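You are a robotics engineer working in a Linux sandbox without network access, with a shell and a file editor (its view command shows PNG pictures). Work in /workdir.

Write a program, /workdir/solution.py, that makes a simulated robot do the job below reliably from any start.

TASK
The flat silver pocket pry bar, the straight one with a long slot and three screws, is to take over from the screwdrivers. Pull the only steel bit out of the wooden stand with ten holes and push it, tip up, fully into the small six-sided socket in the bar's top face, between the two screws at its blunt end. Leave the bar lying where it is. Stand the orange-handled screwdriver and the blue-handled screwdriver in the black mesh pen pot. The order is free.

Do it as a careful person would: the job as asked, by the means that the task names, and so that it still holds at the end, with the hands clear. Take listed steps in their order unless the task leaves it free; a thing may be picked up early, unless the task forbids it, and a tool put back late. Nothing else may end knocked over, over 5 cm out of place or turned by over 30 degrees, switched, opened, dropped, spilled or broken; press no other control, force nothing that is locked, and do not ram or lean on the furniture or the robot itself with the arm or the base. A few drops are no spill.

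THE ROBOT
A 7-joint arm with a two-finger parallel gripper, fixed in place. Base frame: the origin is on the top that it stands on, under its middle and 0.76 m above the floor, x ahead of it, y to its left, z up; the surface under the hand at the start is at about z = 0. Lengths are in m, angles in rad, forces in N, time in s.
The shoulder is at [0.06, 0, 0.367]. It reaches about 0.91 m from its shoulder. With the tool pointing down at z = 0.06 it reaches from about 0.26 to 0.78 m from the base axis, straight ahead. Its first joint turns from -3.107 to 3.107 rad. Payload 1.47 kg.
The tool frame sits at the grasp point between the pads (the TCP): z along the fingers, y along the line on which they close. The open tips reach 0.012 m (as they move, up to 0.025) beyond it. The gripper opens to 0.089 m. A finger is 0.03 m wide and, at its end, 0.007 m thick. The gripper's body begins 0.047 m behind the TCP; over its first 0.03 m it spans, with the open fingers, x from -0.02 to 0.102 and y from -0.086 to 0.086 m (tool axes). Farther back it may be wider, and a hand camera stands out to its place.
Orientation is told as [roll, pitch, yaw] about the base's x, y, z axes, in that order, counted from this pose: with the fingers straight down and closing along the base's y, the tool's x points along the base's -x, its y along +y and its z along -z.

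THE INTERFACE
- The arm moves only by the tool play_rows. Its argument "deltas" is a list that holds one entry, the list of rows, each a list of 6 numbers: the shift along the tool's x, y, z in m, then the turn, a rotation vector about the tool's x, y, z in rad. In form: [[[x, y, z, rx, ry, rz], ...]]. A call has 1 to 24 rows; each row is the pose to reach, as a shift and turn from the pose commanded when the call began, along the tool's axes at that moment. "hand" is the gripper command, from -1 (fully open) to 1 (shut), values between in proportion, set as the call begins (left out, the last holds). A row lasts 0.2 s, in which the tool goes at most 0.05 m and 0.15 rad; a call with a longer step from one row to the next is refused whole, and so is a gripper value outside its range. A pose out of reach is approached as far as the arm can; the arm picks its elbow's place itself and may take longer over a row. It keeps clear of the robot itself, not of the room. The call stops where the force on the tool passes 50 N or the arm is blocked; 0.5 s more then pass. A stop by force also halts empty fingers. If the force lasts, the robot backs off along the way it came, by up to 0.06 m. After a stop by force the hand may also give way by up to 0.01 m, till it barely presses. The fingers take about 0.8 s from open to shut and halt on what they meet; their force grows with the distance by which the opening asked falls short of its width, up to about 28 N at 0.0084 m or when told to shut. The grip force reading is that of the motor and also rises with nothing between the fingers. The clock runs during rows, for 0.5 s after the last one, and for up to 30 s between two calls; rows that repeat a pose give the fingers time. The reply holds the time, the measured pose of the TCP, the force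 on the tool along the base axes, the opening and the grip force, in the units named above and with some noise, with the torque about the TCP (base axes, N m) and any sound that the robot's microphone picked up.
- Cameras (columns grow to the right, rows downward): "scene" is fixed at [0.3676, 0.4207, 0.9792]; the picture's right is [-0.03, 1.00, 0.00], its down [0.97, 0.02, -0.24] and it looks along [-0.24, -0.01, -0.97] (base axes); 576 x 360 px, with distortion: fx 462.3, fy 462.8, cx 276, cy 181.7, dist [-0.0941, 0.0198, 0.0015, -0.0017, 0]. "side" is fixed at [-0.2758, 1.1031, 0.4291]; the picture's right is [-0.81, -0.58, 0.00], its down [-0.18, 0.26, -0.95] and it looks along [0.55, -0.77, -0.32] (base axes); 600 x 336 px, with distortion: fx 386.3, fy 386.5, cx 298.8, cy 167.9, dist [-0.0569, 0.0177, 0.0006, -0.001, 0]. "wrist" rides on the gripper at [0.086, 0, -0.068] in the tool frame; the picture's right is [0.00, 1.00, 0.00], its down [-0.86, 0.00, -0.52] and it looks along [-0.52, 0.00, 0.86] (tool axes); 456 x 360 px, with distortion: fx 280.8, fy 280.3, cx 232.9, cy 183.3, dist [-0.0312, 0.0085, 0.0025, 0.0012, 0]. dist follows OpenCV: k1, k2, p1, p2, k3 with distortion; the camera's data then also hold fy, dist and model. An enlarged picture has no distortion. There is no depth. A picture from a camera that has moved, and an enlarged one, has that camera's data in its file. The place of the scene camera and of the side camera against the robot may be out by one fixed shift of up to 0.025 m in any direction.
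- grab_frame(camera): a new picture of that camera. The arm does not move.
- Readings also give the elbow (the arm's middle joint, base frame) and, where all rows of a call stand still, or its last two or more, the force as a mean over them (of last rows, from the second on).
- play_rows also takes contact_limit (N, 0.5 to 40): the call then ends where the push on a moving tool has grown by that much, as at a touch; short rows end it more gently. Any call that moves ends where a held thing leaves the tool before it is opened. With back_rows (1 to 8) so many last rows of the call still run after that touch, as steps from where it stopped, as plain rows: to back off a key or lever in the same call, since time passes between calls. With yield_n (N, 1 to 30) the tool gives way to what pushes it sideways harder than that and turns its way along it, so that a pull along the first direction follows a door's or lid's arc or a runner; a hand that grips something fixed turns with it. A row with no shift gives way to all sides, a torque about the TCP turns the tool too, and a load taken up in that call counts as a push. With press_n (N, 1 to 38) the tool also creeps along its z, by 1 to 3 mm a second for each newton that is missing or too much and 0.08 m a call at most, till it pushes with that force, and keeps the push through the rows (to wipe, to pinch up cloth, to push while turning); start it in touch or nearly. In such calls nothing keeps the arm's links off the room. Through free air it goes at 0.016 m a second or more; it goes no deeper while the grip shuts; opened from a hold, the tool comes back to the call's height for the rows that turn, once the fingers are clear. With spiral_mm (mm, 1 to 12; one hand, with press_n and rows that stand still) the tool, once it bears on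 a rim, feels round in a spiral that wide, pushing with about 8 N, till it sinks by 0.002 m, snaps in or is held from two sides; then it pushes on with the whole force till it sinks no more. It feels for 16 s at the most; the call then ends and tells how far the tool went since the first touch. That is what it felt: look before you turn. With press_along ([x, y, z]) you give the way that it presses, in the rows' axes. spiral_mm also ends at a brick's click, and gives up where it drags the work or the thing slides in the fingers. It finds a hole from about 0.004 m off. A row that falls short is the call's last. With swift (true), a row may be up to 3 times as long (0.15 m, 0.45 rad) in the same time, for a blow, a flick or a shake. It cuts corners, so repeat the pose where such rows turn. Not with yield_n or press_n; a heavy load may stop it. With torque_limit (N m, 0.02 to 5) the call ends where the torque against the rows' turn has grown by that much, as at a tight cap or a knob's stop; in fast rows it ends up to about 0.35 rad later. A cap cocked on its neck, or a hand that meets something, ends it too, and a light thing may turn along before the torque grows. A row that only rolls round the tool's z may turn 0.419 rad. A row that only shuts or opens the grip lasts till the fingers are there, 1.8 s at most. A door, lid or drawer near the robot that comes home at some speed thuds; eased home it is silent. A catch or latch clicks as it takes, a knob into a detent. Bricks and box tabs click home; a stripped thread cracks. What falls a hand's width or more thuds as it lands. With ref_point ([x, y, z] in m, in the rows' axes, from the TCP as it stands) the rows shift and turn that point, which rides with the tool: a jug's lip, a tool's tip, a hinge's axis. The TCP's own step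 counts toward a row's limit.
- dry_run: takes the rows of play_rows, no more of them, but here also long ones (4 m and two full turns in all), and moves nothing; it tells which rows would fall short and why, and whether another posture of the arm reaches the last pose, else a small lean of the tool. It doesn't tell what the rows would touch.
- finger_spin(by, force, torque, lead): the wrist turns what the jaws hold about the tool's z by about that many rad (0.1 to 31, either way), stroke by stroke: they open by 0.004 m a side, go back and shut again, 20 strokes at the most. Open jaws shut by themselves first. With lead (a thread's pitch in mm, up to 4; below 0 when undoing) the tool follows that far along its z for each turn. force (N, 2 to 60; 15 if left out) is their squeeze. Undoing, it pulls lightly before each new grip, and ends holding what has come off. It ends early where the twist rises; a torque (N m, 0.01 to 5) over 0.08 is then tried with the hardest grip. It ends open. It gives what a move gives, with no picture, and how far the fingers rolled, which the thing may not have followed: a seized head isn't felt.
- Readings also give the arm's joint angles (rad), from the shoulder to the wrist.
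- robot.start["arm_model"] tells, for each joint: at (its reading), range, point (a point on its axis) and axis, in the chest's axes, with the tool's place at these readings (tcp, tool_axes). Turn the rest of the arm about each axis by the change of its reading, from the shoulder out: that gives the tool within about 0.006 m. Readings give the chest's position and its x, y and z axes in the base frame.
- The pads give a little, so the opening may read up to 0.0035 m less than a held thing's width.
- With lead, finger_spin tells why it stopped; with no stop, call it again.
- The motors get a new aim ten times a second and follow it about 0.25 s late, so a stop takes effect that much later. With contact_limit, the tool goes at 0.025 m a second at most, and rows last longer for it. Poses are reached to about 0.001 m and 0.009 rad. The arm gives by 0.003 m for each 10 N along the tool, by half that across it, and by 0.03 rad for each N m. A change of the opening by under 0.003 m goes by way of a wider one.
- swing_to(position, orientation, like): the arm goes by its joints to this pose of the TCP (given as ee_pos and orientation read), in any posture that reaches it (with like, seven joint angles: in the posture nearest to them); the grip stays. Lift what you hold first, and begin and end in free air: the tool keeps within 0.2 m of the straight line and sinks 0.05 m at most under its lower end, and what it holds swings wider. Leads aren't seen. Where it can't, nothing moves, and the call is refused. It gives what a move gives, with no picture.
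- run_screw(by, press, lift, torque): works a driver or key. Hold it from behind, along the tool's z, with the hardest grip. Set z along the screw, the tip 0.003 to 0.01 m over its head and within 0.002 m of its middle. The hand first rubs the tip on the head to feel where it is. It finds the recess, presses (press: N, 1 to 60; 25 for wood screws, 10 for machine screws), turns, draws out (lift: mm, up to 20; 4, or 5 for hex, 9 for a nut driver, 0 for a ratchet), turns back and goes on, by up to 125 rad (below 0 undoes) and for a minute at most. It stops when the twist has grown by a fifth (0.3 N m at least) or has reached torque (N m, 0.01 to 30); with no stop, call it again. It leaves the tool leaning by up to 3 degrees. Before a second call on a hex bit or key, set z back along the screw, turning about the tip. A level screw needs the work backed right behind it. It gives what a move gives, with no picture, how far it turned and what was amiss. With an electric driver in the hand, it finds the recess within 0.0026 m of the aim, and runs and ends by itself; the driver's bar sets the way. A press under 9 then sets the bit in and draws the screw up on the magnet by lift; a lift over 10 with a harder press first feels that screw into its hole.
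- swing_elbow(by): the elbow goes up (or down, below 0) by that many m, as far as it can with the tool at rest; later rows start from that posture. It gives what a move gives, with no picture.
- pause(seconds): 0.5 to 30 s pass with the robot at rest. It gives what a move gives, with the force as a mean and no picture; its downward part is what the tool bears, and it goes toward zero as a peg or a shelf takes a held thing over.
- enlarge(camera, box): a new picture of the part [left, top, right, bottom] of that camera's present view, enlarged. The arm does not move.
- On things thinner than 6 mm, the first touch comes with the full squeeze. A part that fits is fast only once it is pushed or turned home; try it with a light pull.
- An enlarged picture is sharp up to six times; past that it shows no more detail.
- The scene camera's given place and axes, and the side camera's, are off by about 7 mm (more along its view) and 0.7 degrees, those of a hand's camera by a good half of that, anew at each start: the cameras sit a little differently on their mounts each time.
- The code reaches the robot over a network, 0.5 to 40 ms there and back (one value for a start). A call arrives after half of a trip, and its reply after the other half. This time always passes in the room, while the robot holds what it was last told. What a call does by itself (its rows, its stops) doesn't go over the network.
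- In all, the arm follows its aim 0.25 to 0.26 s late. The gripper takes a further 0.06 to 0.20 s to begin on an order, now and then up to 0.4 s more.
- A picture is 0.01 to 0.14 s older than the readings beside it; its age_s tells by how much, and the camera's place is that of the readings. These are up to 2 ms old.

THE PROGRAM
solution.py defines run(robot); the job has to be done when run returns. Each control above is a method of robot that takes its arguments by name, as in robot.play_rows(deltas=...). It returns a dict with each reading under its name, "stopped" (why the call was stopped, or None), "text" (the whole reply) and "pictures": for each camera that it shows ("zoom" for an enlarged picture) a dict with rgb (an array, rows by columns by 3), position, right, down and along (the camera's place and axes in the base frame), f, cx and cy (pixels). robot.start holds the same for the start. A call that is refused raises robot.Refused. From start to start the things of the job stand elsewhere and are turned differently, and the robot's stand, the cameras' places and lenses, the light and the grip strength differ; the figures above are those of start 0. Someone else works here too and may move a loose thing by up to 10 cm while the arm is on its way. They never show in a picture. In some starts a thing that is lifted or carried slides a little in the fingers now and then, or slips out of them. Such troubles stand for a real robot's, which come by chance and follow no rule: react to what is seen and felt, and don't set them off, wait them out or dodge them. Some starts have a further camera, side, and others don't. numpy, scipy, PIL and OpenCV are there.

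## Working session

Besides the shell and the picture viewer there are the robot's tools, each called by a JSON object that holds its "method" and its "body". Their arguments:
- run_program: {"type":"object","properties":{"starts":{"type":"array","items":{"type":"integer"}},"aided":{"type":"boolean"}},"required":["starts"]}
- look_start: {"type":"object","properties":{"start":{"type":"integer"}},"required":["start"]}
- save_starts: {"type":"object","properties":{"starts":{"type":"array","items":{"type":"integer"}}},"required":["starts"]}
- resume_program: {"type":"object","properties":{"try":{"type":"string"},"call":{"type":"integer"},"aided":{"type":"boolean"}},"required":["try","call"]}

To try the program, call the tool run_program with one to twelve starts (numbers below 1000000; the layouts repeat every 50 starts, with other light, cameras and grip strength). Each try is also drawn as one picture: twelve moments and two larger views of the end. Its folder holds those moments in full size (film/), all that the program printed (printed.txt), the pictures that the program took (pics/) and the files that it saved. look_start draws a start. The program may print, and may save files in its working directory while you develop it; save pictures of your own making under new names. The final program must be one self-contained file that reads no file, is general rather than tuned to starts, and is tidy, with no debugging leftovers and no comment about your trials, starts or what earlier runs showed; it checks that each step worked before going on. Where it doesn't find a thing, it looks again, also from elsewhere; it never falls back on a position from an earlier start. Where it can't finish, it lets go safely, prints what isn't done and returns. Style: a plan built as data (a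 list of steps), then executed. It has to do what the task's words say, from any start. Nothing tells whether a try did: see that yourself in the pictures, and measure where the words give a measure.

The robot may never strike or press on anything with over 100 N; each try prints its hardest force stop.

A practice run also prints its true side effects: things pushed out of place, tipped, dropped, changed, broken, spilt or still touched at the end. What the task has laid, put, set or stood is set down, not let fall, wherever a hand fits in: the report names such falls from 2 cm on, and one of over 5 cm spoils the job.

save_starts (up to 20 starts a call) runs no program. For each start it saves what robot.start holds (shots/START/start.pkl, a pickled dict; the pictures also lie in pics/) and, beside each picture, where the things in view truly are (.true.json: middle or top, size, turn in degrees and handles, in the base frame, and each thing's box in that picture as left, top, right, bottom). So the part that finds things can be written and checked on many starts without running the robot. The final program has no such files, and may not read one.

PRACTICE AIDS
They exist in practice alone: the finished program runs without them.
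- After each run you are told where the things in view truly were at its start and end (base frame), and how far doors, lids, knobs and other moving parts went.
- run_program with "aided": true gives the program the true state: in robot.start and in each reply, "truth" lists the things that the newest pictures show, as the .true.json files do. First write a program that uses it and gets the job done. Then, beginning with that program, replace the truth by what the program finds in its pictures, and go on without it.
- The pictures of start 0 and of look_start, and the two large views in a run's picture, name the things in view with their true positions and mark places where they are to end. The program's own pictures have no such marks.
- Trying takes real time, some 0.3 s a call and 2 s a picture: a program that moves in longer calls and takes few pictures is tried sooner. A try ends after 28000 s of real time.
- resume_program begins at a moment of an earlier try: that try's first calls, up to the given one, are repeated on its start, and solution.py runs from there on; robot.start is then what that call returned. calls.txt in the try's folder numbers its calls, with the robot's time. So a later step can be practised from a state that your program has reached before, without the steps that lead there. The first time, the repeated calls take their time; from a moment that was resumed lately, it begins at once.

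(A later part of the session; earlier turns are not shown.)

{"method": "run_program", "body": {"starts": [52,66,68,69,53,57,60,62], "aided": true}}

```text
start 52: the program ran to its end; ended at 460 s after 325 calls; force stops 0; side effects: none; picture: runs/037_start52/film.png
truly, at the start (base frame, m): pry bar side socket top [0.193, 0.653, 0.003], turned -92.0 degrees; cross screwdriver middle [0.138, 0.713, 0.011], turned -90.0 degrees; pen pot middle [0.275, 0.525, 0.049], turned -37.0 degrees; flat screwdriver middle [0.286, 0.749, 0.011], turned 81.0 degrees; bit stand middle [0.07, 0.45, 0.01], turned -90.0 degrees; cross bit middle [0.19, 0.576, 0.006], turned -92.0 degrees
truly, at the end (base frame, m): size fifteen star bit middle [0.057, 0.449, 0.023], turned -1.0 degrees; pry bar side socket top [0.193, 0.653, 0.003], turned -92.0 degrees; cross screwdriver middle [0.299, 0.528, 0.077], turned 147.0 degrees; pen pot middle [0.288, 0.529, 0.049], turned -42.0 degrees; flat screwdriver middle [0.285, 0.544, 0.08], turned -128.0 degrees; tip-end screw middle [0.189, 0.551, 0.007], turned -92.0 degrees; cross bit middle [0.19, 0.576, 0.006], turned -92.0 degrees; pry bar cover plate middle [0.192, 0.612, 0.008], turned -92.0 degrees; pocket pry bar middle [0.191, 0.6, 0.004], turned -92.0 degrees; flat bit middle [0.192, 0.611, 0.006], turned -92.0 degrees; wristwatch middle [0.46, 0.46, 0.005], turned -93.0 degrees; bit stand middle [0.07, 0.449, 0.01], turned -90.0 degrees; bunch of keys middle [0.48, 0.64, 0.003], turned -60.0 degrees; torch middle [0.55, 0.47, 0.022], turned -86.0 degrees; coin middle [0.565, 0.615, 0.001], turned -90.0 degrees; wallet middle [0.51, 0.77, 0.009], turned -83.0 degrees
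truly, parts that move: calliper slide slides from 0 (shut) to 100 (open) mm: -0 at the start, -0 to -0 on the way, -0 at the end; top desk pedestal drawer slides from 0 (shut) to 455 (open) mm: 0 at the start, 0 to 0 on the way, 0 at the end
stand the orange screwdriver in the pot: the orange slipped out of the fingers
stand the orange screwdriver in the pot: the orange slipped out of the fingers
stand the blue screwdriver in the pot: the blue slipped out of the fingers
stand the blue screwdriver in the pot: 'NoneType' object is not subscriptable
real 452s, 89 pictures

start 66: the program ran to its end; ended at 500 s after 406 calls; force stops 0; side effects: pen pot was pushed out of place; picture: runs/037_start66/film.png
truly, at the start (base frame, m): size fifteen star bit middle [0.035, 0.4, 0.023], turned 0.0 degrees; pry bar side socket top [0.17, 0.603, 0.003], turned -92.0 degrees; cross screwdriver middle [0.183, 0.702, 0.011], turned 159.0 degrees; pen pot middle [0.281, 0.329, 0.049], turned -103.0 degrees; flat screwdriver middle [0.379, 0.679, 0.011], turned 92.0 degrees; bit stand middle [0.048, 0.4, 0.01], turned -90.0 degrees; cross bit middle [0.167, 0.526, 0.006], turned -92.0 degrees; pry bar cover plate middle [0.169, 0.562, 0.008], turned -92.0 degrees; flat bit middle [0.169, 0.561, 0.006], turned -92.0 degrees; pocket pry bar middle [0.168, 0.55, 0.004], turned -92.0 degrees
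truly, at the end (base frame, m): size fifteen star bit middle [0.034, 0.4, 0.023], turned -2.0 degrees; pry bar side socket top [0.17, 0.603, 0.003], turned -92.0 degrees; cross screwdriver middle [0.228, 0.336, 0.078], turned 104.0 degrees; pen pot middle [0.229, 0.346, 0.049], turned -109.0 degrees; flat screwdriver middle [0.257, 0.336, 0.102], turned -30.0 degrees; tip-end screw middle [0.166, 0.501, 0.007], turned -92.0 degrees; bit stand middle [0.047, 0.4, 0.01], turned -90.0 degrees; cross bit middle [0.167, 0.526, 0.006], turned -92.0 degrees; wristwatch middle [0.438, 0.41, 0.005], turned -93.0 degrees; pocket pry bar middle [0.168, 0.55, 0.004], turned -92.0 degrees; flat bit middle [0.169, 0.561, 0.006], turned -92.0 degrees; pry bar cover plate middle [0.169, 0.562, 0.008], turned -92.0 degrees; magnetic bit handle middle [0.244, 0.065, 0.011], turned 1.0 degrees; threadlocker cap middle [0.535, 0.22, 0.067], turned -80.0 degrees; torch middle [0.528, 0.42, 0.022], turned -86.0 degrees; threadlocker stick middle [0.535, 0.22, 0.034], turned -80.0 degrees
stand the orange screwdriver in the pot: the orange slipped out of the fingers
stand the orange screwdriver in the pot: the orange slipped out of the fingers
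stand the blue screwdriver in the pot: the blue slipped out of the fingers
stand the blue screwdriver in the pot: the blue slipped out of the fingers
real 554s, 159 pictures

start 68: the program ran to its end; ended at 433 s after 314 calls; force stops 0; side effects: none; picture: runs/037_start68/film.png
truly, at the start (base frame, m): pry bar side socket top [0.204, 0.653, 0.003], turned -92.0 degrees; cross screwdriver middle [0.185, 0.785, 0.011], turned 38.0 degrees; pen pot middle [0.193, 0.372, 0.049], turned -178.0 degrees; flat screwdriver middle [0.365, 0.67, 0.011], turned -120.0 degrees; bit stand middle [0.081, 0.45, 0.01], turned -90.0 degrees; tip-end screw middle [0.2, 0.551, 0.007], turned -92.0 degrees; magnetic bit handle middle [0.244, 0.115, 0.011], turned 1.0 degrees; cross bit middle [0.201, 0.576, 0.006], turned -92.0 degrees; threadlocker cap middle [0.535, 0.27, 0.067], turned -80.0 degrees; pocket pry bar middle [0.202, 0.6, 0.004], turned -92.0 degrees; flat bit middle [0.202, 0.611, 0.006], turned -92.0 degrees; pry bar cover plate middle [0.202, 0.612, 0.008], turned -92.0 degrees; wristwatch middle [0.471, 0.46, 0.005], turned -93.0 degrees; left cross screw middle [0.226, 0.036, 0.018], turned -84.0 degrees; notch screw middle [0.204, 0.636, 0.007], turned -92.0 degrees
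truly, at the end (base frame, m): size fifteen star bit middle [0.067, 0.449, 0.023], turned 1.0 degrees; pry bar side socket top [0.204, 0.653, 0.003], turned -92.0 degrees; cross screwdriver middle [0.217, 0.372, 0.081], turned 14.0 degrees; pen pot middle [0.194, 0.376, 0.049], turned 173.0 degrees; flat screwdriver middle [0.183, 0.383, 0.079], turned 2.0 degrees; bit stand middle [0.08, 0.449, 0.01], turned -90.0 degrees; tip-end screw middle [0.2, 0.551, 0.007], turned -92.0 degrees; cross bit middle [0.201, 0.576, 0.006], turned -92.0 degrees; pocket pry bar middle [0.202, 0.6, 0.004], turned -92.0 degrees; magnetic bit handle middle [0.244, 0.115, 0.011], turned 1.0 degrees; flat bit middle [0.202, 0.611, 0.006], turned -92.0 degrees; pry bar cover plate middle [0.202, 0.612, 0.008], turned -92.0 degrees; wristwatch middle [0.471, 0.46, 0.005], turned -93.0 degrees; threadlocker cap middle [0.535, 0.27, 0.067], turned -80.0 degrees
truly, parts that move: calliper slide slides from 0 (shut) to 100 (open) mm: -0 at the start, -0 to -0 on the way, -0 at the end
stand the orange screwdriver in the pot: the orange slipped out of the fingers
stand the blue screwdriver in the pot: the blue slipped out of the fingers
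stand the blue screwdriver in the pot: the way is not free
stand the blue screwdriver in the pot: a swing was stopped: the held thing left the tool; the commanded pose is now the measured one
stand the blue screwdriver in the pot: a swing was stopped: the held thing left the tool; the commanded pose is now the measured one
real 423s, 95 pictures

start 69: the program ran to its end; ended at 455 s after 330 calls; force stops 0; side effects: none; picture: runs/037_start69/film.png
truly, at the start (base frame, m): pry bar side socket top [0.149, 0.603, 0.003], turned -92.0 degrees; cross screwdriver middle [0.05, 0.65, 0.011], turned 0.0 degrees; pen pot middle [0.27, 0.376, 0.049], turned 52.0 degrees; flat screwdriver middle [0.217, 0.651, 0.011], turned -109.0 degrees; wristwatch middle [0.416, 0.41, 0.005], turned -93.0 degrees; cross bit middle [0.146, 0.526, 0.006], turned -92.0 degrees; threadlocker cap middle [0.535, 0.22, 0.067], turned -80.0 degrees; bit stand middle [0.026, 0.4, 0.01], turned -90.0 degrees; torch middle [0.506, 0.42, 0.022], turned -86.0 degrees; pocket pry bar middle [0.147, 0.55, 0.004], turned -92.0 degrees; flat bit middle [0.147, 0.561, 0.006], turned -92.0 degrees; pry bar cover plate middle [0.147, 0.562, 0.008], turned -92.0 degrees; magnetic bit handle middle [0.244, 0.065, 0.011], turned 1.0 degrees; threadlocker stick middle [0.535, 0.22, 0.034], turned -80.0 degrees; bunch of keys middle [0.436, 0.59, 0.003], turned -60.0 degrees
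truly, at the end (base frame, m): pry bar side socket top [0.148, 0.604, 0.003], turned -94.0 degrees; cross screwdriver middle [0.276, 0.364, 0.077], turned 131.0 degrees; pen pot middle [0.269, 0.371, 0.049], turned 55.0 degrees; flat screwdriver middle [0.259, 0.378, 0.078], turned 3.0 degrees; wristwatch middle [0.416, 0.41, 0.005], turned -93.0 degrees; cross bit middle [0.143, 0.527, 0.006], turned -94.0 degrees; pocket pry bar middle [0.145, 0.551, 0.004], turned -94.0 degrees; pry bar cover plate middle [0.145, 0.563, 0.008], turned -94.0 degrees; flat bit middle [0.145, 0.562, 0.006], turned -94.0 degrees; bit stand middle [0.026, 0.4, 0.01], turned -90.0 degrees; torch middle [0.506, 0.42, 0.022], turned -86.0 degrees; threadlocker cap middle [0.535, 0.22, 0.067], turned -80.0 degrees; bunch of keys middle [0.436, 0.59, 0.003], turned -60.0 degrees; threadlocker stick middle [0.535, 0.22, 0.034], turned -80.0 degrees; coin middle [0.521, 0.565, 0.001], turned -90.0 degrees; magnetic bit handle middle [0.244, 0.065, 0.011], turned 1.0 degrees
truly, parts that move: calliper slide slides from 0 (shut) to 100 (open) mm: -0 at the start, -0 to -0 on the way, -0 at the end
stand the orange screwdriver in the pot: the orange slipped out of the fingers
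stand the orange screwdriver in the pot: the orange slipped out of the fingers
stand the blue screwdriver in the pot: the blue slipped out of the fingers
stand the blue screwdriver in the pot: the blue slipped out of the fingers
real 431s, 88 pictures

start 53: the program ran to its end; ended at 584 s after 392 calls; force stops 0; side effects: none; picture: runs/037_start53/film.png
truly, at the start (base frame, m): size fifteen star bit middle [0.072, 0.35, 0.023], turned 0.0 degrees; pry bar side socket top [0.207, 0.553, 0.003], turned -92.0 degrees; cross screwdriver middle [0.141, 0.645, 0.011], turned -76.0 degrees; pen pot middle [0.334, 0.254, 0.049], turned -167.0 degrees; flat screwdriver middle [0.363, 0.432, 0.011], turned 117.0 degrees; bit stand middle [0.085, 0.35, 0.01], turned -90.0 degrees
truly, at the end (base frame, m): size fifteen star bit middle [0.072, 0.35, 0.023], turned 0.0 degrees; pry bar side socket top [0.207, 0.553, 0.003], turned -92.0 degrees; cross screwdriver middle [0.347, 0.244, 0.078], turned 120.0 degrees; pen pot middle [0.337, 0.249, 0.049], turned -167.0 degrees; flat screwdriver middle [0.327, 0.249, 0.078], turned -5.0 degrees; threadlocker cap middle [0.535, 0.17, 0.067], turned -80.0 degrees; wristwatch middle [0.475, 0.36, 0.005], turned -93.0 degrees; threadlocker stick middle [0.535, 0.17, 0.034], turned -80.0 degrees; torch middle [0.565, 0.37, 0.022], turned -86.0 degrees; tip-end screw middle [0.203, 0.451, 0.007], turned -92.0 degrees; cross bit middle [0.204, 0.476, 0.006], turned -92.0 degrees; bit stand middle [0.085, 0.35, 0.01], turned -90.0 degrees; magnetic bit handle middle [0.244, 0.015, 0.011], turned 1.0 degrees; pocket pry bar middle [0.205, 0.5, 0.004], turned -92.0 degrees; flat bit middle [0.205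, 0.511, 0.006], turned -92.0 degrees; pry bar cover plate middle [0.205, 0.512, 0.008], turned -92.0 degrees
truly, parts that move: calliper slide slides from 0 (shut) to 100 (open) mm: -0 at the start, -0 to -0 on the way, -0 at the end; kitchen scale tare button slides from 0 (shut) to 2 (open) mm: -0 at the start, -0 to -0 on the way, -0 at the end
stand the orange screwdriver in the pot: the fingers did not get the orange
stand the orange screwdriver in the pot: the orange slipped out of the fingers
stand the orange screwdriver in the pot: the orange slipped out of the fingers
stand the blue screwdriver in the pot: the blue slipped out of the fingers
stand the blue screwdriver in the pot: the blue slipped out of the fingers
real 491s, 104 pictures

start 57: the program ran to its end; ended at 228 s after 160 calls; force stops 0; side effects: none; picture: runs/037_start57/film.png
truly, at the start (base frame, m): size fifteen star bit middle [0.011, 0.4, 0.023], turned 0.0 degrees; pry bar side socket top [0.147, 0.603, 0.003], turned -92.0 degrees; cross screwdriver middle [0.048, 0.65, 0.011], turned 0.0 degrees; pen pot middle [0.242, 0.312, 0.049], turned -9.0 degrees; flat screwdriver middle [0.266, 0.687, 0.011], turned 109.0 degrees; bit stand middle [0.024, 0.4, 0.01], turned -90.0 degrees; cross bit middle [0.144, 0.526, 0.006], turned -92.0 degrees; pry bar cover plate middle [0.146, 0.562, 0.008], turned -92.0 degrees; flat bit middle [0.146, 0.561, 0.006], turned -92.0 degrees; pocket pry bar middle [0.145, 0.55, 0.004], turned -92.0 degrees
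truly, at the end (base frame, m): size fifteen star bit middle [0.011, 0.4, 0.023], turned 0.0 degrees; pry bar side socket top [0.147, 0.603, 0.003], turned -92.0 degrees; cross screwdriver middle [0.255, 0.31, 0.081], turned 48.0 degrees; pen pot middle [0.232, 0.304, 0.049], turned 3.0 degrees; flat screwdriver middle [0.222, 0.282, 0.082], turned -80.0 degrees; wristwatch middle [0.414, 0.41, 0.005], turned -93.0 degrees; bit stand middle [0.024, 0.4, 0.01], turned -90.0 degrees; threadlocker cap middle [0.535, 0.22, 0.067], turned -80.0 degrees; magnetic bit handle middle [0.244, 0.065, 0.011], turned 1.0 degrees; pocket pry bar middle [0.145, 0.55, 0.004], turned -92.0 degrees; torch middle [0.504, 0.42, 0.022], turned -86.0 degrees; pry bar cover plate middle [0.146, 0.562, 0.008], turned -92.0 degrees; threadlocker stick middle [0.535, 0.22, 0.034], turned -80.0 degrees; bunch of keys middle [0.434, 0.59, 0.003], turned -60.0 degrees
truly, parts that move: calliper slide slides from 0 (shut) to 100 (open) mm: -0 at the start, -0 to -0 on the way, -0 at the end
stand the orange screwdriver in the pot: the orange slipped out of the fingers
stand the orange screwdriver in the pot: the orange slipped out of the fingers
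stand the blue screwdriver in the pot: the blue slipped out of the fingers
real 267s, 56 pictures

start 60: the program ran to its end; ended at 834 s after 822 calls; force stops 0; side effects: none; picture: runs/037_start60/film.png
truly, at the start (base frame, m): pry bar side socket top [0.164, 0.653, 0.003], turned -92.0 degrees; cross screwdriver middle [0.161, 0.794, 0.011], turned 47.0 degrees; pen pot middle [0.285, 0.446, 0.049], turned 59.0 degrees; flat screwdriver middle [0.316, 0.614, 0.011], turned 83.0 degrees; magnetic bit handle middle [0.244, 0.115, 0.011], turned 1.0 degrees; left cross screw middle [0.226, 0.036, 0.018], turned -84.0 degrees; threadlocker cap middle [0.535, 0.27, 0.067], turned -80.0 degrees; right cross screw middle [0.229, 0.012, 0.018], turned -84.0 degrees; tin lid middle [0.42, 0.0, 0.057], turned -90.0 degrees; screw test block middle [0.23, 0.0, 0.01], turned -84.0 degrees; left slotted screw middle [0.231, -0.012, 0.017], turned -84.0 degrees; threadlocker stick middle [0.535, 0.27, 0.034], turned -80.0 degrees; lever-lid tin middle [0.42, 0.0, 0.029], turned -90.0 degrees; right slotted screw middle [0.234, -0.036, 0.017], turned -84.0 degrees; wristwatch middle [0.431, 0.46, 0.005], turned -93.0 degrees; bit stand middle [0.041, 0.45, 0.01], turned -90.0 degrees
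truly, at the end (base frame, m): pry bar side socket top [0.164, 0.653, 0.003], turned -92.0 degrees; cross screwdriver middle [0.034, 0.191, 0.011], turned -128.0 degrees; pen pot middle [0.293, 0.445, 0.049], turned 59.0 degrees; flat screwdriver middle [0.304, 0.442, 0.078], turned 153.0 degrees; wristwatch middle [0.431, 0.46, 0.005], turned -93.0 degrees; cross bit middle [0.161, 0.576, 0.006], turned -92.0 degrees; pocket pry bar middle [0.162, 0.6, 0.004], turned -92.0 degrees; pry bar cover plate middle [0.163, 0.612, 0.008], turned -92.0 degrees; torch middle [0.521, 0.47, 0.022], turned -86.0 degrees; bit stand middle [0.041, 0.45, 0.01], turned -90.0 degrees; bunch of keys middle [0.451, 0.64, 0.003], turned -60.0 degrees; threadlocker cap middle [0.535, 0.27, 0.067], turned -80.0 degrees; threadlocker stick middle [0.535, 0.27, 0.034], turned -80.0 degrees; coin middle [0.536, 0.615, 0.001], turned -90.0 degrees; coin middle [0.546, 0.655, 0.001], turned -90.0 degrees
truly, parts that move: calliper slide slides from 0 (shut) to 100 (open) mm: -0 at the start, -0 to -0 on the way, -0 at the end
stand the orange screwdriver in the pot: the orange slipped out of the fingers
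stand the orange screwdriver in the pot: not found: orange
stand the orange screwdriver in the pot: not found: orange
stand the blue screwdriver in the pot: the blue slipped out of the fingers
stand the blue screwdriver in the pot: the blue slipped out of the fingers
stand the blue screwdriver in the pot: the blue slipped out of the fingers
stand the orange screwdriver in the pot: not found: orange
stand the orange screwdriver in the pot: not found: orange
stand the orange screwdriver in the pot: not found: orange
real 1579s, 540 pictures

start 62: the program ran to its end; ended at 681 s after 508 calls; force stops 0; side effects: none; picture: runs/037_start62/film.png
truly, at the start (base frame, m): size fifteen star bit middle [0.193, 0.4, 0.023], turned 0.0 degrees; pry bar side socket top [0.329, 0.603, 0.003], turned -92.0 degrees; cross screwdriver middle [0.406, 0.607, 0.011], turned 61.0 degrees; pen pot middle [0.448, 0.437, 0.049], turned -105.0 degrees; flat screwdriver middle [0.205, 0.511, 0.011], turned 170.0 degrees; threadlocker cap middle [0.535, 0.22, 0.067], turned -80.0 degrees; threadlocker stick middle [0.535, 0.22, 0.034], turned -80.0 degrees; wristwatch middle [0.596, 0.41, 0.005], turned -93.0 degrees
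truly, at the end (base frame, m): size fifteen star bit middle [0.185, 0.401, 0.023], turned -1.0 degrees; pry bar side socket top [0.329, 0.603, 0.003], turned -92.0 degrees; cross screwdriver middle [0.428, 0.449, 0.077], turned -30.0 degrees; pen pot middle [0.438, 0.446, 0.049], turned -107.0 degrees; flat screwdriver middle [0.449, 0.45, 0.078], turned 175.0 degrees; tip-end screw middle [0.325, 0.501, 0.007], turned -92.0 degrees; cross bit middle [0.326, 0.526, 0.006], turned -92.0 degrees; pry bar cover plate middle [0.328, 0.562, 0.008], turned -92.0 degrees; pocket pry bar middle [0.327, 0.55, 0.004], turned -92.0 degrees; flat bit middle [0.328, 0.561, 0.006], turned -92.0 degrees; threadlocker cap middle [0.535, 0.22, 0.067], turned -80.0 degrees; wristwatch middle [0.643, 0.399, 0.005], turned -71.0 degrees; bunch of keys middle [0.616, 0.59, 0.003], turned -60.0 degrees; bit stand middle [0.198, 0.4, 0.01], turned -94.0 degrees; threadlocker stick middle [0.535, 0.22, 0.034], turned -80.0 degrees; torch middle [0.686, 0.42, 0.022], turned -86.0 degrees
stand the orange screwdriver in the pot: the orange is not where it was
stand the orange screwdriver in the pot: a swing was stopped: the held thing left the tool; the commanded pose is now the measured one
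stand the orange screwdriver in the pot: the orange slipped out of the fingers
stand the blue screwdriver in the pot: the blue slipped out of the fingers
stand the blue screwdriver in the pot: the blue slipped out of the fingers
stand the blue screwdriver in the pot: the blue slipped out of the fingers
stand the orange screwdriver in the pot: the orange slipped out of the fingers
stand the orange screwdriver in the pot: the orange slipped out of the fingers
stand the blue screwdriver in the pot: the blue slipped out of the fingers
real 610s, 141 pictures
```

```bash
cd /workdir; ls; ls src dev; wc -l src/*; grep -A15 'RES ERROR' runs/037_start52/log.txt | head -60
```

```text
dev
pics
runs
shots
solution.py
src
start0
dev:
b.sh
base.py
drop.py
drop2.py
drop3.py
ed.py
endgrip.py
ex1.py
ex10.py
ex11.py
ex12.py
ex13.py
ex14.py
ex2.py
ex3.py
ex4.py
ex5.py
ex6.py
ex7.py
ex8.py
ex9.py
g.sh
lib.py
m.py
mont.py
o1.txt
o2.txt
o3.txt
pull.py
scene0.png
scene1.png
scene2.png
short.py
src_021
summ.py
t1.py
t10.py
t11.py
t12.py
t13.py
t14.py
t15.py
t16.py
t17.py
t18.py
t2.py
t20.py
t21.py
t22.py
t23.py
t24.py
t25.py
t26.py
t27.py
t28.py
t29.py
t3.py
t30.py
t31.py
t32.py
t33.py
t34.py
t35.py
t36.py
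t4.py
t5.py
t6.py
t7.py
t8.py
t9.py
tr.py
v.png
v2.png
wrap.py

src:
00_head.py
10_geometry.py
20_arm.py
25_grips.py
30_vision.py
40_eyes.py
45_hand.py
50_job.py
55_plan.py
   57 src/00_head.py
  112 src/10_geometry.py
  222 src/20_arm.py
  101 src/25_grips.py
  215 src/30_vision.py
  295 src/40_eyes.py
  143 src/45_hand.py
  298 src/50_job.py
   47 src/55_plan.py
 1490 total
 357s #66 RES ERROR Traceback (most recent call last):
  File "solution.py", line 1460, in perform
    return [action(job, *step.subject) for action in actions][-1]
            ~~~~~~^^^^^^^^^^^^^^^^^^^^
  File "solution.py", line 1506, in stand_driver
    for stop in stops[:-1]: self.arm.swing(stop)
                ~~~~~^^^^^
TypeError: 'NoneType' object is not subscriptable

 358s #66    pause {} t=355.0 [169.7, 357.5, 75.4] w=25.8 F [-0.12, 0.18, -0.54] 
 359s #66    play_rows {} t=355.7 [169.7, 357.5, 75.4] w=25.8 F [0.17, 0.06, -0.51] 
 363s #66 SNAG no clear way to a place for the blue
 366s #66    play_rows {'contact_limit': 2.5} t=362.9 [169.2, 357.6, 30.5] w=25.8 F [-0.7, -0.1, -0.7] stopped in row 17: the force on the tool changed by as much as was asked; the commanded po
 366s #66    play_rows {'hand': 0.15056179775280898} t=364.5 [169.2, 357.6, 30.4] w=38.1 F [-0.18, -0.05, 0.05] 
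 367s #66    play_rows {} t=365.8 [162.5, 345.2, 57.4] w=38.1 F [-0.4, 0.4, -0.7] 
 367s #66    play_rows {} t=367.0 [163.4, 344.9, 107.0] w=38.1 F [0.0, 0.1, 0.3] 
```

```bash
cd /workdir; cat src/00_head.py src/10_geometry.py src/20_arm.py src/25_grips.py
```

```text
"""Seat the steel bit in the pry bar's socket and stand the two screwdrivers in the pen pot.

Things are found by matching their outlines in top-down maps made from the cameras' pictures: roughly with
the scene camera, then closely with the wrist camera. Hand poses are chosen from many candidates by reach
and clearance. The job is the list of steps in PLAN; every step is checked and, if need be, done again.
Lengths are in m, angles in rad, forces in N.
"""
from collections import namedtuple
from contextlib import suppress
from itertools import product

import cv2
import numpy as np
from scipy.optimize import least_squares
from scipy.spatial import ConvexHull
from scipy.spatial.distance import cdist
from scipy.spatial.transform import Rotation

# The hand and the arm.
FULL_OPEN = 0.089
FINGER_REACH = 0.025        # finger tips beyond the TCP, with the jaws nearly shut
FINGER_HALF_WIDTH = 0.015
FINGER_THICKNESS = 0.007
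STRETCHED = 0.5             # elbow angle below which the arm counts as fully stretched

# The things of the job.
STAND_TOP = 0.019
STAND_HOLES = np.array([(0.024 * i, y, 0.0) for i in range(-2, 3) for y in (0.013, -0.013)])
BIT_LENGTH = 0.025
BIT_RADIUS = 0.0032         # to its flats
BIT_ENDS = {"lying bit": np.outer([-0.5, 0.5], [BIT_LENGTH, 0, 0]),     # its foot and its tip, in its own frame
            "upright bit": np.outer([0, 1], [0, 0, BIT_LENGTH])}
BIT_SUNK = 0.009            # depth of the stand's holes
BIT_OUT = 0.0096            # how far the held bit's foot stands out beyond the finger tips
BAR_TOP = 0.0095
SOCKET = np.array([0.053, 0.0, 0.0])
SOCKET_MOUTH = 0.0075       # across flats
SOCKET_FLOOR = 0.0028
SEATED = 0.001              # how far a seated bit's tip may be seen from its place
DRIVER_AXIS = 0.0115        # height of a lying screwdriver's axis
DRIVER_TIP = 0.086          # from its middle
DRIVER_PROFILE = np.array([(-0.086, 0.008), (-0.081, 0.0125), (-0.033, 0.0128), (-0.017, 0.0092), (-0.007, 0.009),
                           (0.002, 0.011), (0.006, 0.011), (0.0061, 0.003), (0.086, 0.003)])
POT_HEIGHT = 0.098
POT_RADIUS = 0.04
POT_FLOOR = 0.006

Grip = namedtuple("Grip", "pose opening widths")    # the tool in the thing's frame, the opening before and its range after
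Hold = namedtuple("Hold", "grips margin part", defaults=[None])     # alike grips, their least gap to other things, what they take
Held = namedtuple("Held", "name pose grip")         # with the thing's pose in the tool frame
Step = namedtuple("Step", "title actions check subject needed", defaults=[(), False])     # needed: by the steps after it


class Snag(Exception):
    """Something did not work out as intended; the step may be tried again."""


UP = np.array([0.0, 0.0, 1.0])
TOOL_DOWN = np.diag([-1.0, 1.0, -1.0])


def unit(v):
    return v / np.linalg.norm(v, axis=-1, keepdims=True)


def heading(angle):
    """Level unit vector(s) at an angle from the base's x."""
    return np.stack([np.cos(angle), np.sin(angle), np.zeros_like(angle)], -1)


def bearing(v):
    return np.arctan2(v[..., 1], v[..., 0])


def wrap(angle, period=2 * np.pi):
    return (angle + period / 2) % period - period / 2


def turn(axis, angle):
    return Rotation.from_rotvec(np.asarray(axis) * np.asarray(angle)[..., None]).as_matrix()


def pose(position, axes):
    T = np.eye(4)
    T[:3, :3], T[:3, 3] = axes, position
    return T


def frame(position, x, z):
    return pose(position, np.c_[x, np.cross(z, x), z])


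def shifted(T, by):
    return pose(T[:3, 3] + by, T[:3, :3])


def carry(T, points):
    """Points given in the frame(s) T, expressed in the frame that T is given in."""
    return np.asarray(points) @ np.swapaxes(T[..., :3, :3], -1, -2) + (T[..., None, :3, 3] if T.ndim > 2 else T[:3, 3])


def level(position, z, yaw=0.0):
    """A thing's frame, flat at a height."""
    return pose([position[0], position[1], z], turn(UP, yaw))


def onto_level(origin, through, z):
    """Where the lines from an origin through points meet a height."""
    return origin + (through - origin) * (z - origin[..., 2:]) / (through - origin)[..., 2:]


def upright(position, yaw):
    """Tool pose with the fingers straight down."""
    return pose(position, turn(UP, yaw) @ TOOL_DOWN)


class Kinematics:
    """Batched forward and inverse kinematics, built from the robot's own arm model."""

    def __init__(self, start):
        model = start["arm_model"]
        chest = pose(start["chest position"], np.array(start["chest axes"]).T)
        self.zero = np.array(model["at"])
        self.low, self.high = np.array(model["range"]).T
        self.points = carry(chest, model["point"])
        self.axes = unit(np.array(model["axis"]) @ chest[:3, :3].T)
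        self.tool = chest @ pose(model["tcp"], Rotation.from_matrix(np.array(model["tool_axes"]).T).as_matrix())
        self.shoulder = self.points[1]

    def forward(self, q):
        """Tool poses, joint points and joint axes for joint angles of shape (n, 7)."""
        R, p = np.tile(np.eye(3), (len(q), 1, 1)), np.zeros((len(q), 3))
        points, axes = [], []
        for j in range(7):
            points.append(R @ self.points[j] + p)
            axes.append(R @ self.axes[j])
            R = R @ turn(self.axes[j], q[:, j] - self.zero[j])
            p = points[j] - R @ self.points[j]
        T = np.tile(np.eye(4), (len(q), 1, 1))
        T[:, :3, :3], T[:, :3, 3] = R @ self.tool[:3, :3], R @ self.tool[:3, 3] + p
        return T, np.stack(points, 1), np.stack(axes, 1)

    def solve(self, targets, q=None, rounds=30):
        """Joint angles for tool poses (n, 4, 4) and whether each is met; elbow up unless seeds are given."""
        fresh = q is None
        if fresh:
            q = np.tile([0.0, 0.5, 0.0, 1.7, 0.0, 0.9, 0.0], (len(targets), 1))
            q[:, 0] = bearing(targets[:, :3, 3] - 0.2 * targets[:, :3, 2] - self.shoulder)
            spin = np.swapaxes(self.forward(q)[0][:, :3, :3], 1, 2) @ targets[:, :3, :3]
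            q[:, 6] = np.arctan2(spin[:, 1, 0] - spin[:, 0, 1], spin[:, 0, 0] + spin[:, 1, 1])
        for i in range(rounds + 1):
            T, points, axes = self.forward(q)
            twist = Rotation.from_matrix(targets[:, :3, :3] @ np.swapaxes(T[:, :3, :3], 1, 2)).as_rotvec()
            error = np.c_[targets[:, :3, 3] - T[:, :3, 3], 0.3 * twist]
            if i == rounds:
                break
            J = np.swapaxes(np.concatenate([np.cross(axes, T[:, None, :3, 3] - points), 0.3 * axes], 2), 1, 2)
            inverse = np.swapaxes(J, 1, 2) @ np.linalg.inv(J @ np.swapaxes(J, 1, 2) + 3e-4 * np.eye(6))
            drift = np.zeros_like(q)
            if fresh and i < rounds - 8:
                drift[:, [2, 4]] = -q[:, [2, 4]] * [0.25, 0.1]
            step = drift + (inverse @ (error - (J @ drift[..., None])[..., 0])[..., None])[..., 0]
            q = q + step / np.maximum(1, np.abs(step).max(1, keepdims=True) / 0.4)
            if fresh:
                q[:, 6] = wrap(q[:, 6])
            q[:, :6] = np.clip(q[:, :6], self.low[:6] + 0.05, self.high[:6] - 0.05)
            q[:, 3] = np.maximum(q[:, 3], STRETCHED)
        inside = (q[:, 6] > self.low[6] + 0.1) & (q[:, 6] < self.high[6] - 0.1)
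        return q, inside & (np.linalg.norm(error, axis=1) < 0.001)


class Arm:
    """The robot's controls, in terms of tool poses in the base frame."""

    def __init__(self, robot):
        self.robot = robot
        self.model = Kinematics(robot.start)
        self.bias = np.zeros(3)     # from the position readings to the wrist camera's account of the same place
        self.note(robot.start)

    def note(self, reply):
        self.reply = reply
        self.pose = pose(reply["ee_pos"] + self.bias, Rotation.from_euler("xyz", reply["orientation"]).as_matrix() @ TOOL_DOWN)
        self.joints = np.array(reply["joint angles"])
        self.opening = reply["opening"]

    def play(self, rows, **options):
        self.note(self.robot.play_rows(deltas=[np.asarray(rows, float).tolist()], **options))

    def offset(self, target):
        relative = np.linalg.inv(self.pose) @ target
        return np.r_[relative[:3, 3], Rotation.from_matrix(relative[:3, :3]).as_rotvec()]

    def move(self, target, step=0.02, **options):
        """Straight to a pose, by rows of at most `step`; tells whether the move was stopped."""
        for _ in range(8):
            whole = self.offset(target)
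            count = int(max(np.linalg.norm(whole[:3]) / step, np.linalg.norm(whole[3:]) / 0.1)) + 1
            self.play([whole * (i + 1) / count for i in range(min(count, 24))], **options)
            if self.reply["stopped"] or count <= 24:
                break
        return bool(self.reply["stopped"])

    def reach(self, target, step=0.02, **options):
        """A move that has to arrive."""
        self.move(target, step, **options)
        if np.linalg.norm(self.offset(target)[:3]) > 0.005:
            raise Snag("a move ended short: %s" % (self.reply["stopped"] or "out of reach"))

    def touch(self, target, step=0.001, force=2.5):
        """Feel toward a pose; tells whether something was touched."""
        return self.move(target, step, contact_limit=force)

    def aim(self, point, goal, within, tries=10):
        """Bring a point that rides with the tool over a goal; the joints move in small steps, so this may take a few tries."""
        for _ in range(tries):
            miss = (goal - carry(self.pose, point)) * [1, 1, 0]
            if np.linalg.norm(miss) < within:
                return
            self.play([np.r_[miss @ self.pose[:3, :3], 0, 0, 0]] * 2)

    def rise(self, by, step=0.02):
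        self.move(shifted(self.pose, by * UP), step)

    def grip(self, width):
        self.play(np.zeros((3, 6)), hand=float(np.clip(1 - 2 * width / FULL_OPEN, -1, 1)))
        if width > 0 and abs(self.opening - width) > 0.004 or width <= 0:
            self.play(np.zeros((3, 6)))

    def rest(self, seconds=0.5):
        """Stand still; gives the mean force on the tool."""
        self.note(self.robot.pause(seconds=seconds))
        return np.array(self.reply.get("mean force", self.reply["wrist_force"]))

    def can_follow(self, poses):
        reply = self.robot.dry_run(deltas=[[self.offset(T).tolist() for T in poses]])
        return "would fall short" not in reply["text"]

    def swing(self, joints):
        """By the joints to a posture, in pieces short enough to keep the tool near a straight line."""
        start = self.joints
        pieces = int(np.abs((joints - start) * [1, 1, 1, 1, 0.7, 0.7, 0.3]).max() / 0.9) + 1
        for i in range(pieces):
            q = start + (joints - start) * (i + 1) / pieces
            T = self.model.forward(q[None])[0][0]
            angles = Rotation.from_matrix(T[:3, :3] @ TOOL_DOWN).as_euler("xyz")
            self.note(self.robot.swing_to(position=T[:3, 3].tolist(), orientation=angles.tolist(), like=q.tolist()))
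            if self.reply["stopped"]:
                raise Snag("a swing was stopped: %s" % self.reply["stopped"])


def balls(points, radius):
    points = np.atleast_2d(points)
    return np.c_[points, np.broadcast_to(radius, len(points))]


def placed(T, spheres):
    return np.c_[carry(T, spheres[:, :3]), spheres[:, 3]]


def ring(radius, z, count):
    return heading(np.linspace(0, 2 * np.pi, count, endpoint=False)) * radius + z * UP


def driver_radius(x):
    return np.interp(x, *DRIVER_PROFILE.T)


def hand_balls(opening):
    """The hand as spheres in the tool frame: (fingers, everything behind them)."""
    y = opening / 2
    fingers = [(x, s * (y + r), z, r) for s in (-1, 1) for x in (-0.011, 0, 0.011)
               for z, r in ((0.021, 0.004), (0.01, 0.005), (-0.003, 0.006), (-0.016, 0.007))]
    links = [(0, s * out, z, r) for s in (-1, 1) for out, z, r in ((y + 0.014, -0.028, 0.016), (0.7 * y + 0.038, -0.055, 0.019))]
    palm = [(x, s * out, z, r) for s in (-1, 1) for x, out, z, r in (
        (0, 0.009, -0.066, 0.025), (0, 0.03, -0.068, 0.026), (0, 0.024, -0.1, 0.032), (0, 0.016, -0.135, 0.039),
        (0, 0.045, -0.168, 0.014), (-0.047, 0.011, -0.091, 0.012), (-0.047, 0.011, -0.112, 0.012))]
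    wrist = [(0, 0, -0.175, 0.042), (0, 0, -0.215, 0.042), (0, 0, -0.26, 0.045), (0.092, 0, -0.081, 0.023), (0.06, 0, -0.108, 0.014)]
    return np.array(fingers), np.array(links + palm + wrist)


_along = np.linspace(-0.078, 0.083, 15)
DRIVER_BALLS = balls(np.outer(_along, [1, 0, 0]), driver_radius(_along))
BULK = {
    "stand": balls([(x, y, -0.008) for x in np.linspace(-0.057, 0.057, 13) for y in np.linspace(-0.021, 0.021, 4)], 0.009),
    "bar": np.vstack([balls([(x, 0, -0.005) for x in np.linspace(-0.07, 0.07, 13)], 0.009), balls(SOCKET + 0.013 * UP, 0.006)]),
    "pot": balls(np.vstack([ring(POT_RADIUS - 0.002, z, 28) for z in np.arange(-0.002, -0.09, -0.012)]), 0.002),
    "upright bit": balls([(0, 0, z) for z in (0.004, 0.012, 0.021)], 0.004),
    "lying bit": balls([(x, 0, 0) for x in (-0.0045, 0.0015, 0.0085)], 0.004),
    **{name: DRIVER_BALLS for name in ("orange", "blue", "orange in pot", "blue in pot")},
}
MOUNT = np.vstack([
    balls([(x, y, 0.05) for x in np.linspace(-0.09, 0.09, 5) for y in np.linspace(-0.09, 0.17, 6)], 0.06),
    balls([(-0.105, 0.17, z) for z in np.arange(0.1, 0.95, 0.05)], 0.045),
    balls([(0.06, 0.0, z) for z in (0.15, 0.22, 0.29, 0.36)], 0.075),
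])


class Planner:
    """Chooses among hand paths by reach and clearance, and takes the arm to their starts."""

    def __init__(self, arm, things):
        self.arm, self.things = arm, things
        self.load = np.zeros((0, 4))                # what the hand holds, as spheres in the tool frame
        self.area = np.array([[0.0, 0.0, 1.0]])     # half-planes round the part of the table that is free of clutter

    def outside(self, points):
        """How far points lie outside the work area, which also takes in the table right round the loose things."""
        flat = points[..., :2]
        loose = [carry(T, BULK[name][:, :3]) for name, T in self.things.items() if name in RESTING]
        away = cdist(flat.reshape(-1, 2), np.vstack(loose)[:, :2]).min(1).reshape(flat.shape[:-1]) if loose else np.inf
        return np.minimum((flat @ self.area[:, :2].T + self.area[:, 2]).max(-1), away - 0.03)

    def obstacles(self, without=()):
        return np.vstack([MOUNT] + [placed(T, BULK[name]) for name, T in self.things.items() if name not in without])

    def clearance(self, q, opening, without=(), floor=-1.0):
        """Least gap for each posture: to the known things and to any clutter round the work area.

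        Where a `floor` is given, the fingers and their load may come down to it instead.
        """
        T, points, _ = self.arm.model.forward(q)
        fingers, body = hand_balls(opening)
        front = np.vstack([fingers, self.load])
        forearm = [points[:, 3] + (points[:, 5] - points[:, 3]) * t for t in (0.4, 0.7, 1.0)]
        centres = np.concatenate([carry(T, front[:, :3]), carry(T, body[:, :3]), np.stack(forearm, 1)], 1)
        radii = np.r_[front[:, 3], body[:, 3], [0.055] * 3]
        lowest = np.clip(0.006 + 0.6 * self.outside(centres), 0.0, 0.09)
        if floor is not None:
            lowest[:, :len(front)] = floor
        gaps = centres[..., 2] - radii - lowest
        others = self.obstacles(without)
        for i in range(len(radii)):
            gaps[:, i] = np.minimum(gaps[:, i], (cdist(centres[:, i], others[:, :3]) - others[:, 3]).min(1) - radii[i])
        return gaps.min(1)

    def rank(self, paths, costs, opening, without=(), margin=0.003, comfort=0.02, floor=-1.0):
        """(total cost, index, first posture) of the paths that can be followed, best first."""
        if not len(paths):
            return []
        paths, costs = np.array(paths), np.array(costs, float)
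        alive = np.arange(len(paths))
        gap, strain = np.full(len(paths), comfort), np.zeros(len(paths))
        q = first = None
        for k in range(paths.shape[1]):
            if not len(alive):
                return []
            before = q
            q, good = self.arm.model.solve(paths[alive, k], q, 30 if q is None else 10)
            first = q if first is None else first
            for posture in [q] if before is None else [q, (q + before) / 2]:
                gap[alive] = np.minimum(gap[alive], self.clearance(posture, opening, without, floor))
            awkward = (np.maximum(0.8 - q[:, 3], 0) + np.maximum(q[:, 3] - 2.7, 0) + np.maximum(np.abs(q[:, 6]) - 2.7, 0)
                       + np.maximum(np.abs(q[:, 5] - 0.9) - 0.9, 0) + 0.2 * np.abs(q[:, 2]) + 0.1 * np.abs(q[:, 4]))
            strain[alive] = np.maximum(strain[alive], awkward)
            good &= gap[alive] > margin
            alive, q = alive[good], q[good]
        total = (costs[alive] + 1.5 * strain[alive] + 2 * (1 - gap[alive] / comfort)
                 + 0.06 * np.linalg.norm(first[alive] - self.arm.joints, axis=1))
        return [(total[i], alive[i], first[alive[i]]) for i in np.argsort(total)]

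    def route(self, goal):
        """Postures on the way to a goal: direct if that is clear, else with the arm lifted about its shoulder."""
        start, opening = self.arm.joints, self.arm.opening
        lift = np.array([0, -1.0, 0, 0, 0, 0, 0])
        ends = np.array([start, goal])
        front = np.vstack([hand_balls(opening)[0], self.load])
        lowest = (carry(self.arm.model.forward(ends)[0], front[:, :3])[..., 2] - front[:, 3]).min()
        needed, over_clutter = (min(0.02, self.clearance(ends, opening, floor=floor).min() - 0.002) for floor in (-1.0, None))
        limits = [(min(0.07, lowest - 0.01) - needed, needed), (None, over_clutter)]
        for a, b in sorted(product((0, 0.08, 0.16, 0.3, 0.5), repeat=2), key=lambda ab: sum(ab) + np.count_nonzero(ab)):
            stops = [start + a * lift] * (a > 0) + [goal + b * lift] * (b > 0) + [goal]
            way = np.vstack([np.linspace(p, q, 16) for p, q in zip([start] + stops, stops)])
            if all(self.clearance(way, opening, floor=floor).min() > gap for floor, gap in limits):
                return stops
        return None

    def go(self, paths, costs, opening, what, **limits):
        """Take the arm to the start of the best path that can be followed; gives that path's index."""
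        for _, index, q in self.rank(paths, costs, opening, **limits)[:8]:
            stops = self.route(q)
            if stops is None:
                continue
            try:
                for stop in stops:
                    self.arm.swing(stop)
            except self.arm.robot.Refused:
                continue
            if len(paths[index]) == 1 or self.arm.can_follow(paths[index][1:]):
                return index
        raise Snag("no clear way to %s" % what)


def side_grip(x, height, opening, widths, slant=0.0, flip=1, roll=0.0):
    """A grip across a lying rod whose axis is `height` over the lowest place that the fingers may go.

    The fingers point down and by `slant` toward the rod's tip; with flip 1 the camera is on the tip's side.
    """
    R = turn([1, 0, 0], roll) @ turn([0, 1, 0], -slant) @ np.diag([flip, -flip, -1.0])
    corner = FINGER_HALF_WIDTH * abs(R[2, 0]) + (opening / 2 + FINGER_THICKNESS) * abs(R[2, 1])
    beyond = (corner - height) / R[2, 2]
    return Grip(pose([x, 0, 0] + (beyond - FINGER_REACH) * R[:, 2], R), opening, widths)


def handle_grip(x=-0.05, **angles):
    return side_grip(x, DRIVER_AXIS - 0.0015, 0.042, (0.017, 0.03), **angles)


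def shaft_grip(x, **angles):
    return side_grip(x, DRIVER_AXIS - 0.0015, 0.015, (0.002, 0.009), **angles)


UPRIGHT_BIT_GRIP = Grip(upright((BIT_OUT + FINGER_REACH) * UP, 0.0), 0.018, (0.004, 0.009))
LYING_BIT_GRIP = side_grip(FINGER_HALF_WIDTH - 0.0045, BIT_RADIUS, 0.018, (0.004, 0.009))
BIT_GRIPS = [side_grip(x, BIT_RADIUS, 0.014, (0.002, 0.009), slant, flip) for slant, x, flip
             in product((0, -0.3, 0.3, -0.55, 0.55), (-0.0035, 0.0095, -0.0185), (1, -1)) if slant == 0 or x == -0.0035]
END_GRIPS = [Grip(pose([0, y, FINGER_REACH - BIT_RADIUS], turn(UP, yaw) @ TOOL_DOWN), 0.033, (0.02, 0.027))
             for y, yaw in product((0, 0.009, -0.009, 0.0115, -0.0115, 0.013, -0.013), (np.pi / 2, -np.pi / 2))]
POT_GRIPS = [handle_grip(slant=slant) for slant in (0.55, 0.48, 0.65, 0.75)]
HANDLE_GRIPS = [handle_grip(slant=slant, flip=flip) for slant in (0, -0.25, 0.25, -0.5, 0.5, -0.7) for flip in (1, -1)]
SHAFT_GRIPS = [shaft_grip(x, slant=slant, flip=flip, roll=roll) for x, roll, slant, flip
               in product((0.028, 0.05), (0, -0.3, 0.3, -0.5, 0.5, -0.62, 0.62), (0, -0.25, 0.25, -0.5, 0.5), (1, -1))
               if abs(roll) + abs(slant) < 0.8]
RESTING = {     # the best grip on a thing, and the height of its frame, when it rests on the table
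    "upright bit": (UPRIGHT_BIT_GRIP, 0.0),
    "lying bit": (LYING_BIT_GRIP, BIT_RADIUS),
    "orange": (POT_GRIPS[0], DRIVER_AXIS),
    "blue": (POT_GRIPS[0], DRIVER_AXIS),
}
ENTRY_TILT = 0.3
SLIDE_WAYS = [(0.0, 0.0), (np.pi / 3, 0.8), (-np.pi / 3, 0.8), (2 * np.pi / 3, 1.2), (-2 * np.pi / 3, 1.2)]    # with their costs


def approach(T):
    """The path to a tool pose, along the fingers."""
    return [shifted(T, -back * T[:3, 2]) for back in (0.06, 0.03, 0.0)]


def ends_of(name, T):
    """The foot and the tip of the bit, lying or upright at a pose."""
    return carry(T, BIT_ENDS[name])


def bit_pose(place, foot, yaw, ahead=UP, tilt=0.0):
    """The tool pose that has the held bit's foot, a point in the tool frame, at a place and its tip tilted ahead."""
    R = turn(np.cross(UP, ahead), tilt) @ turn(UP, yaw) @ TOOL_DOWN
    return pose(place - R @ foot, R)


def bit_stances(stand):
    """Poses in which a bit that was picked up lying stands on the stand's top, between the holes, and their costs.

    The hand is then nearly level. The bit leans away from it, to keep the hand off the table, by less than would topple it.
    """
    poses, costs = [], []
    spots = carry(stand, [(x, y, 0) for x in (-0.036, -0.012, 0.012, 0.036) for y in (-0.02, 0, 0.02)] + [(-0.057, 0, 0), (0.057, 0, 0)])
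    for spot, angle, lean in product(spots, np.arange(36) * np.pi / 18, (0.2, 0.23)):
        axes = turn(UP, angle) @ turn([0, 1, 0], lean - np.pi / 2)
        poses.append(pose(spot + BIT_RADIUS * np.sin(lean) * UP + BIT_LENGTH / 2 * axes[:, 0], axes))
        costs.append(10 * (lean - 0.2) + 10 * np.linalg.norm(spot - stand[:3, 3]))
    return poses, costs


def leaning_driver(pot, side, lean, skew=0.0, spin=0.0, neck=0.024):
    """The pose of a screwdriver that stands tip down in the pot, its neck near the rim on one side."""
    axis = np.cos(lean) * UP + np.sin(lean) * heading(side + skew)
    tip = pot[:3, 3] + neck * heading(side) - axis * (POT_HEIGHT - POT_FLOOR) / axis[2]
    back = -heading(side + skew + spin)
    return frame(tip + DRIVER_TIP * axis, -axis, unit(back - (back @ axis) * axis))


def standing_drivers(pot):
    """Poses in which a screwdriver may stand in the pot, on its tip or on its handle."""
    options = product(np.arange(36) * np.pi / 18, (0.15, 0.3, 0.45, 0.6), (0, -0.5, 0.5), (0.034, 0.026, 0.018))
    drivers = np.array([leaning_driver(pot, side, lean, skew, neck=neck) for side, lean, skew, neck in options])
    off_centre = np.linalg.norm(carry(drivers, [[DRIVER_TIP, 0, 0]])[:, 0, :2] - pot[:2, 3], axis=1)
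    return np.vstack([drivers[off_centre < POT_RADIUS], drivers[off_centre < POT_RADIUS - 0.01] @ level([0, 0], 0, np.pi)])


def pot_paths(pot, inside):
    """Ways to stand a held screwdriver in the pot, as tool paths (look, over the rim, half way, floor) and their costs."""
    paths, costs = [], []
    for side, lean, skew, spin in product(np.arange(12) * np.pi / 6, (0.4, 0.3, 0.2), (0, -0.5, 0.5), (0, -0.6, 0.6)):
        driver = leaning_driver(pot, side, lean, skew, spin)
        end = driver @ np.linalg.inv(inside)
        if -end[2, 2] < 0.64:       # the camera has to look down on the rim
            continue
        entry = shifted(end, (POT_HEIGHT + 0.02) * UP - 0.03 * driver[:3, 0] * [1, 1, 0])
        look = shifted(entry, -0.125 * unit(end[:3, 2] * [1, 1, 0]))
        paths.append([look, entry, shifted(end, (entry - end)[:3, 3] / 2), end])
        costs.append(1.5 * (0.4 - lean) + 0.8 * abs(skew) + 0.5 * abs(spin))
    return paths, costs
```

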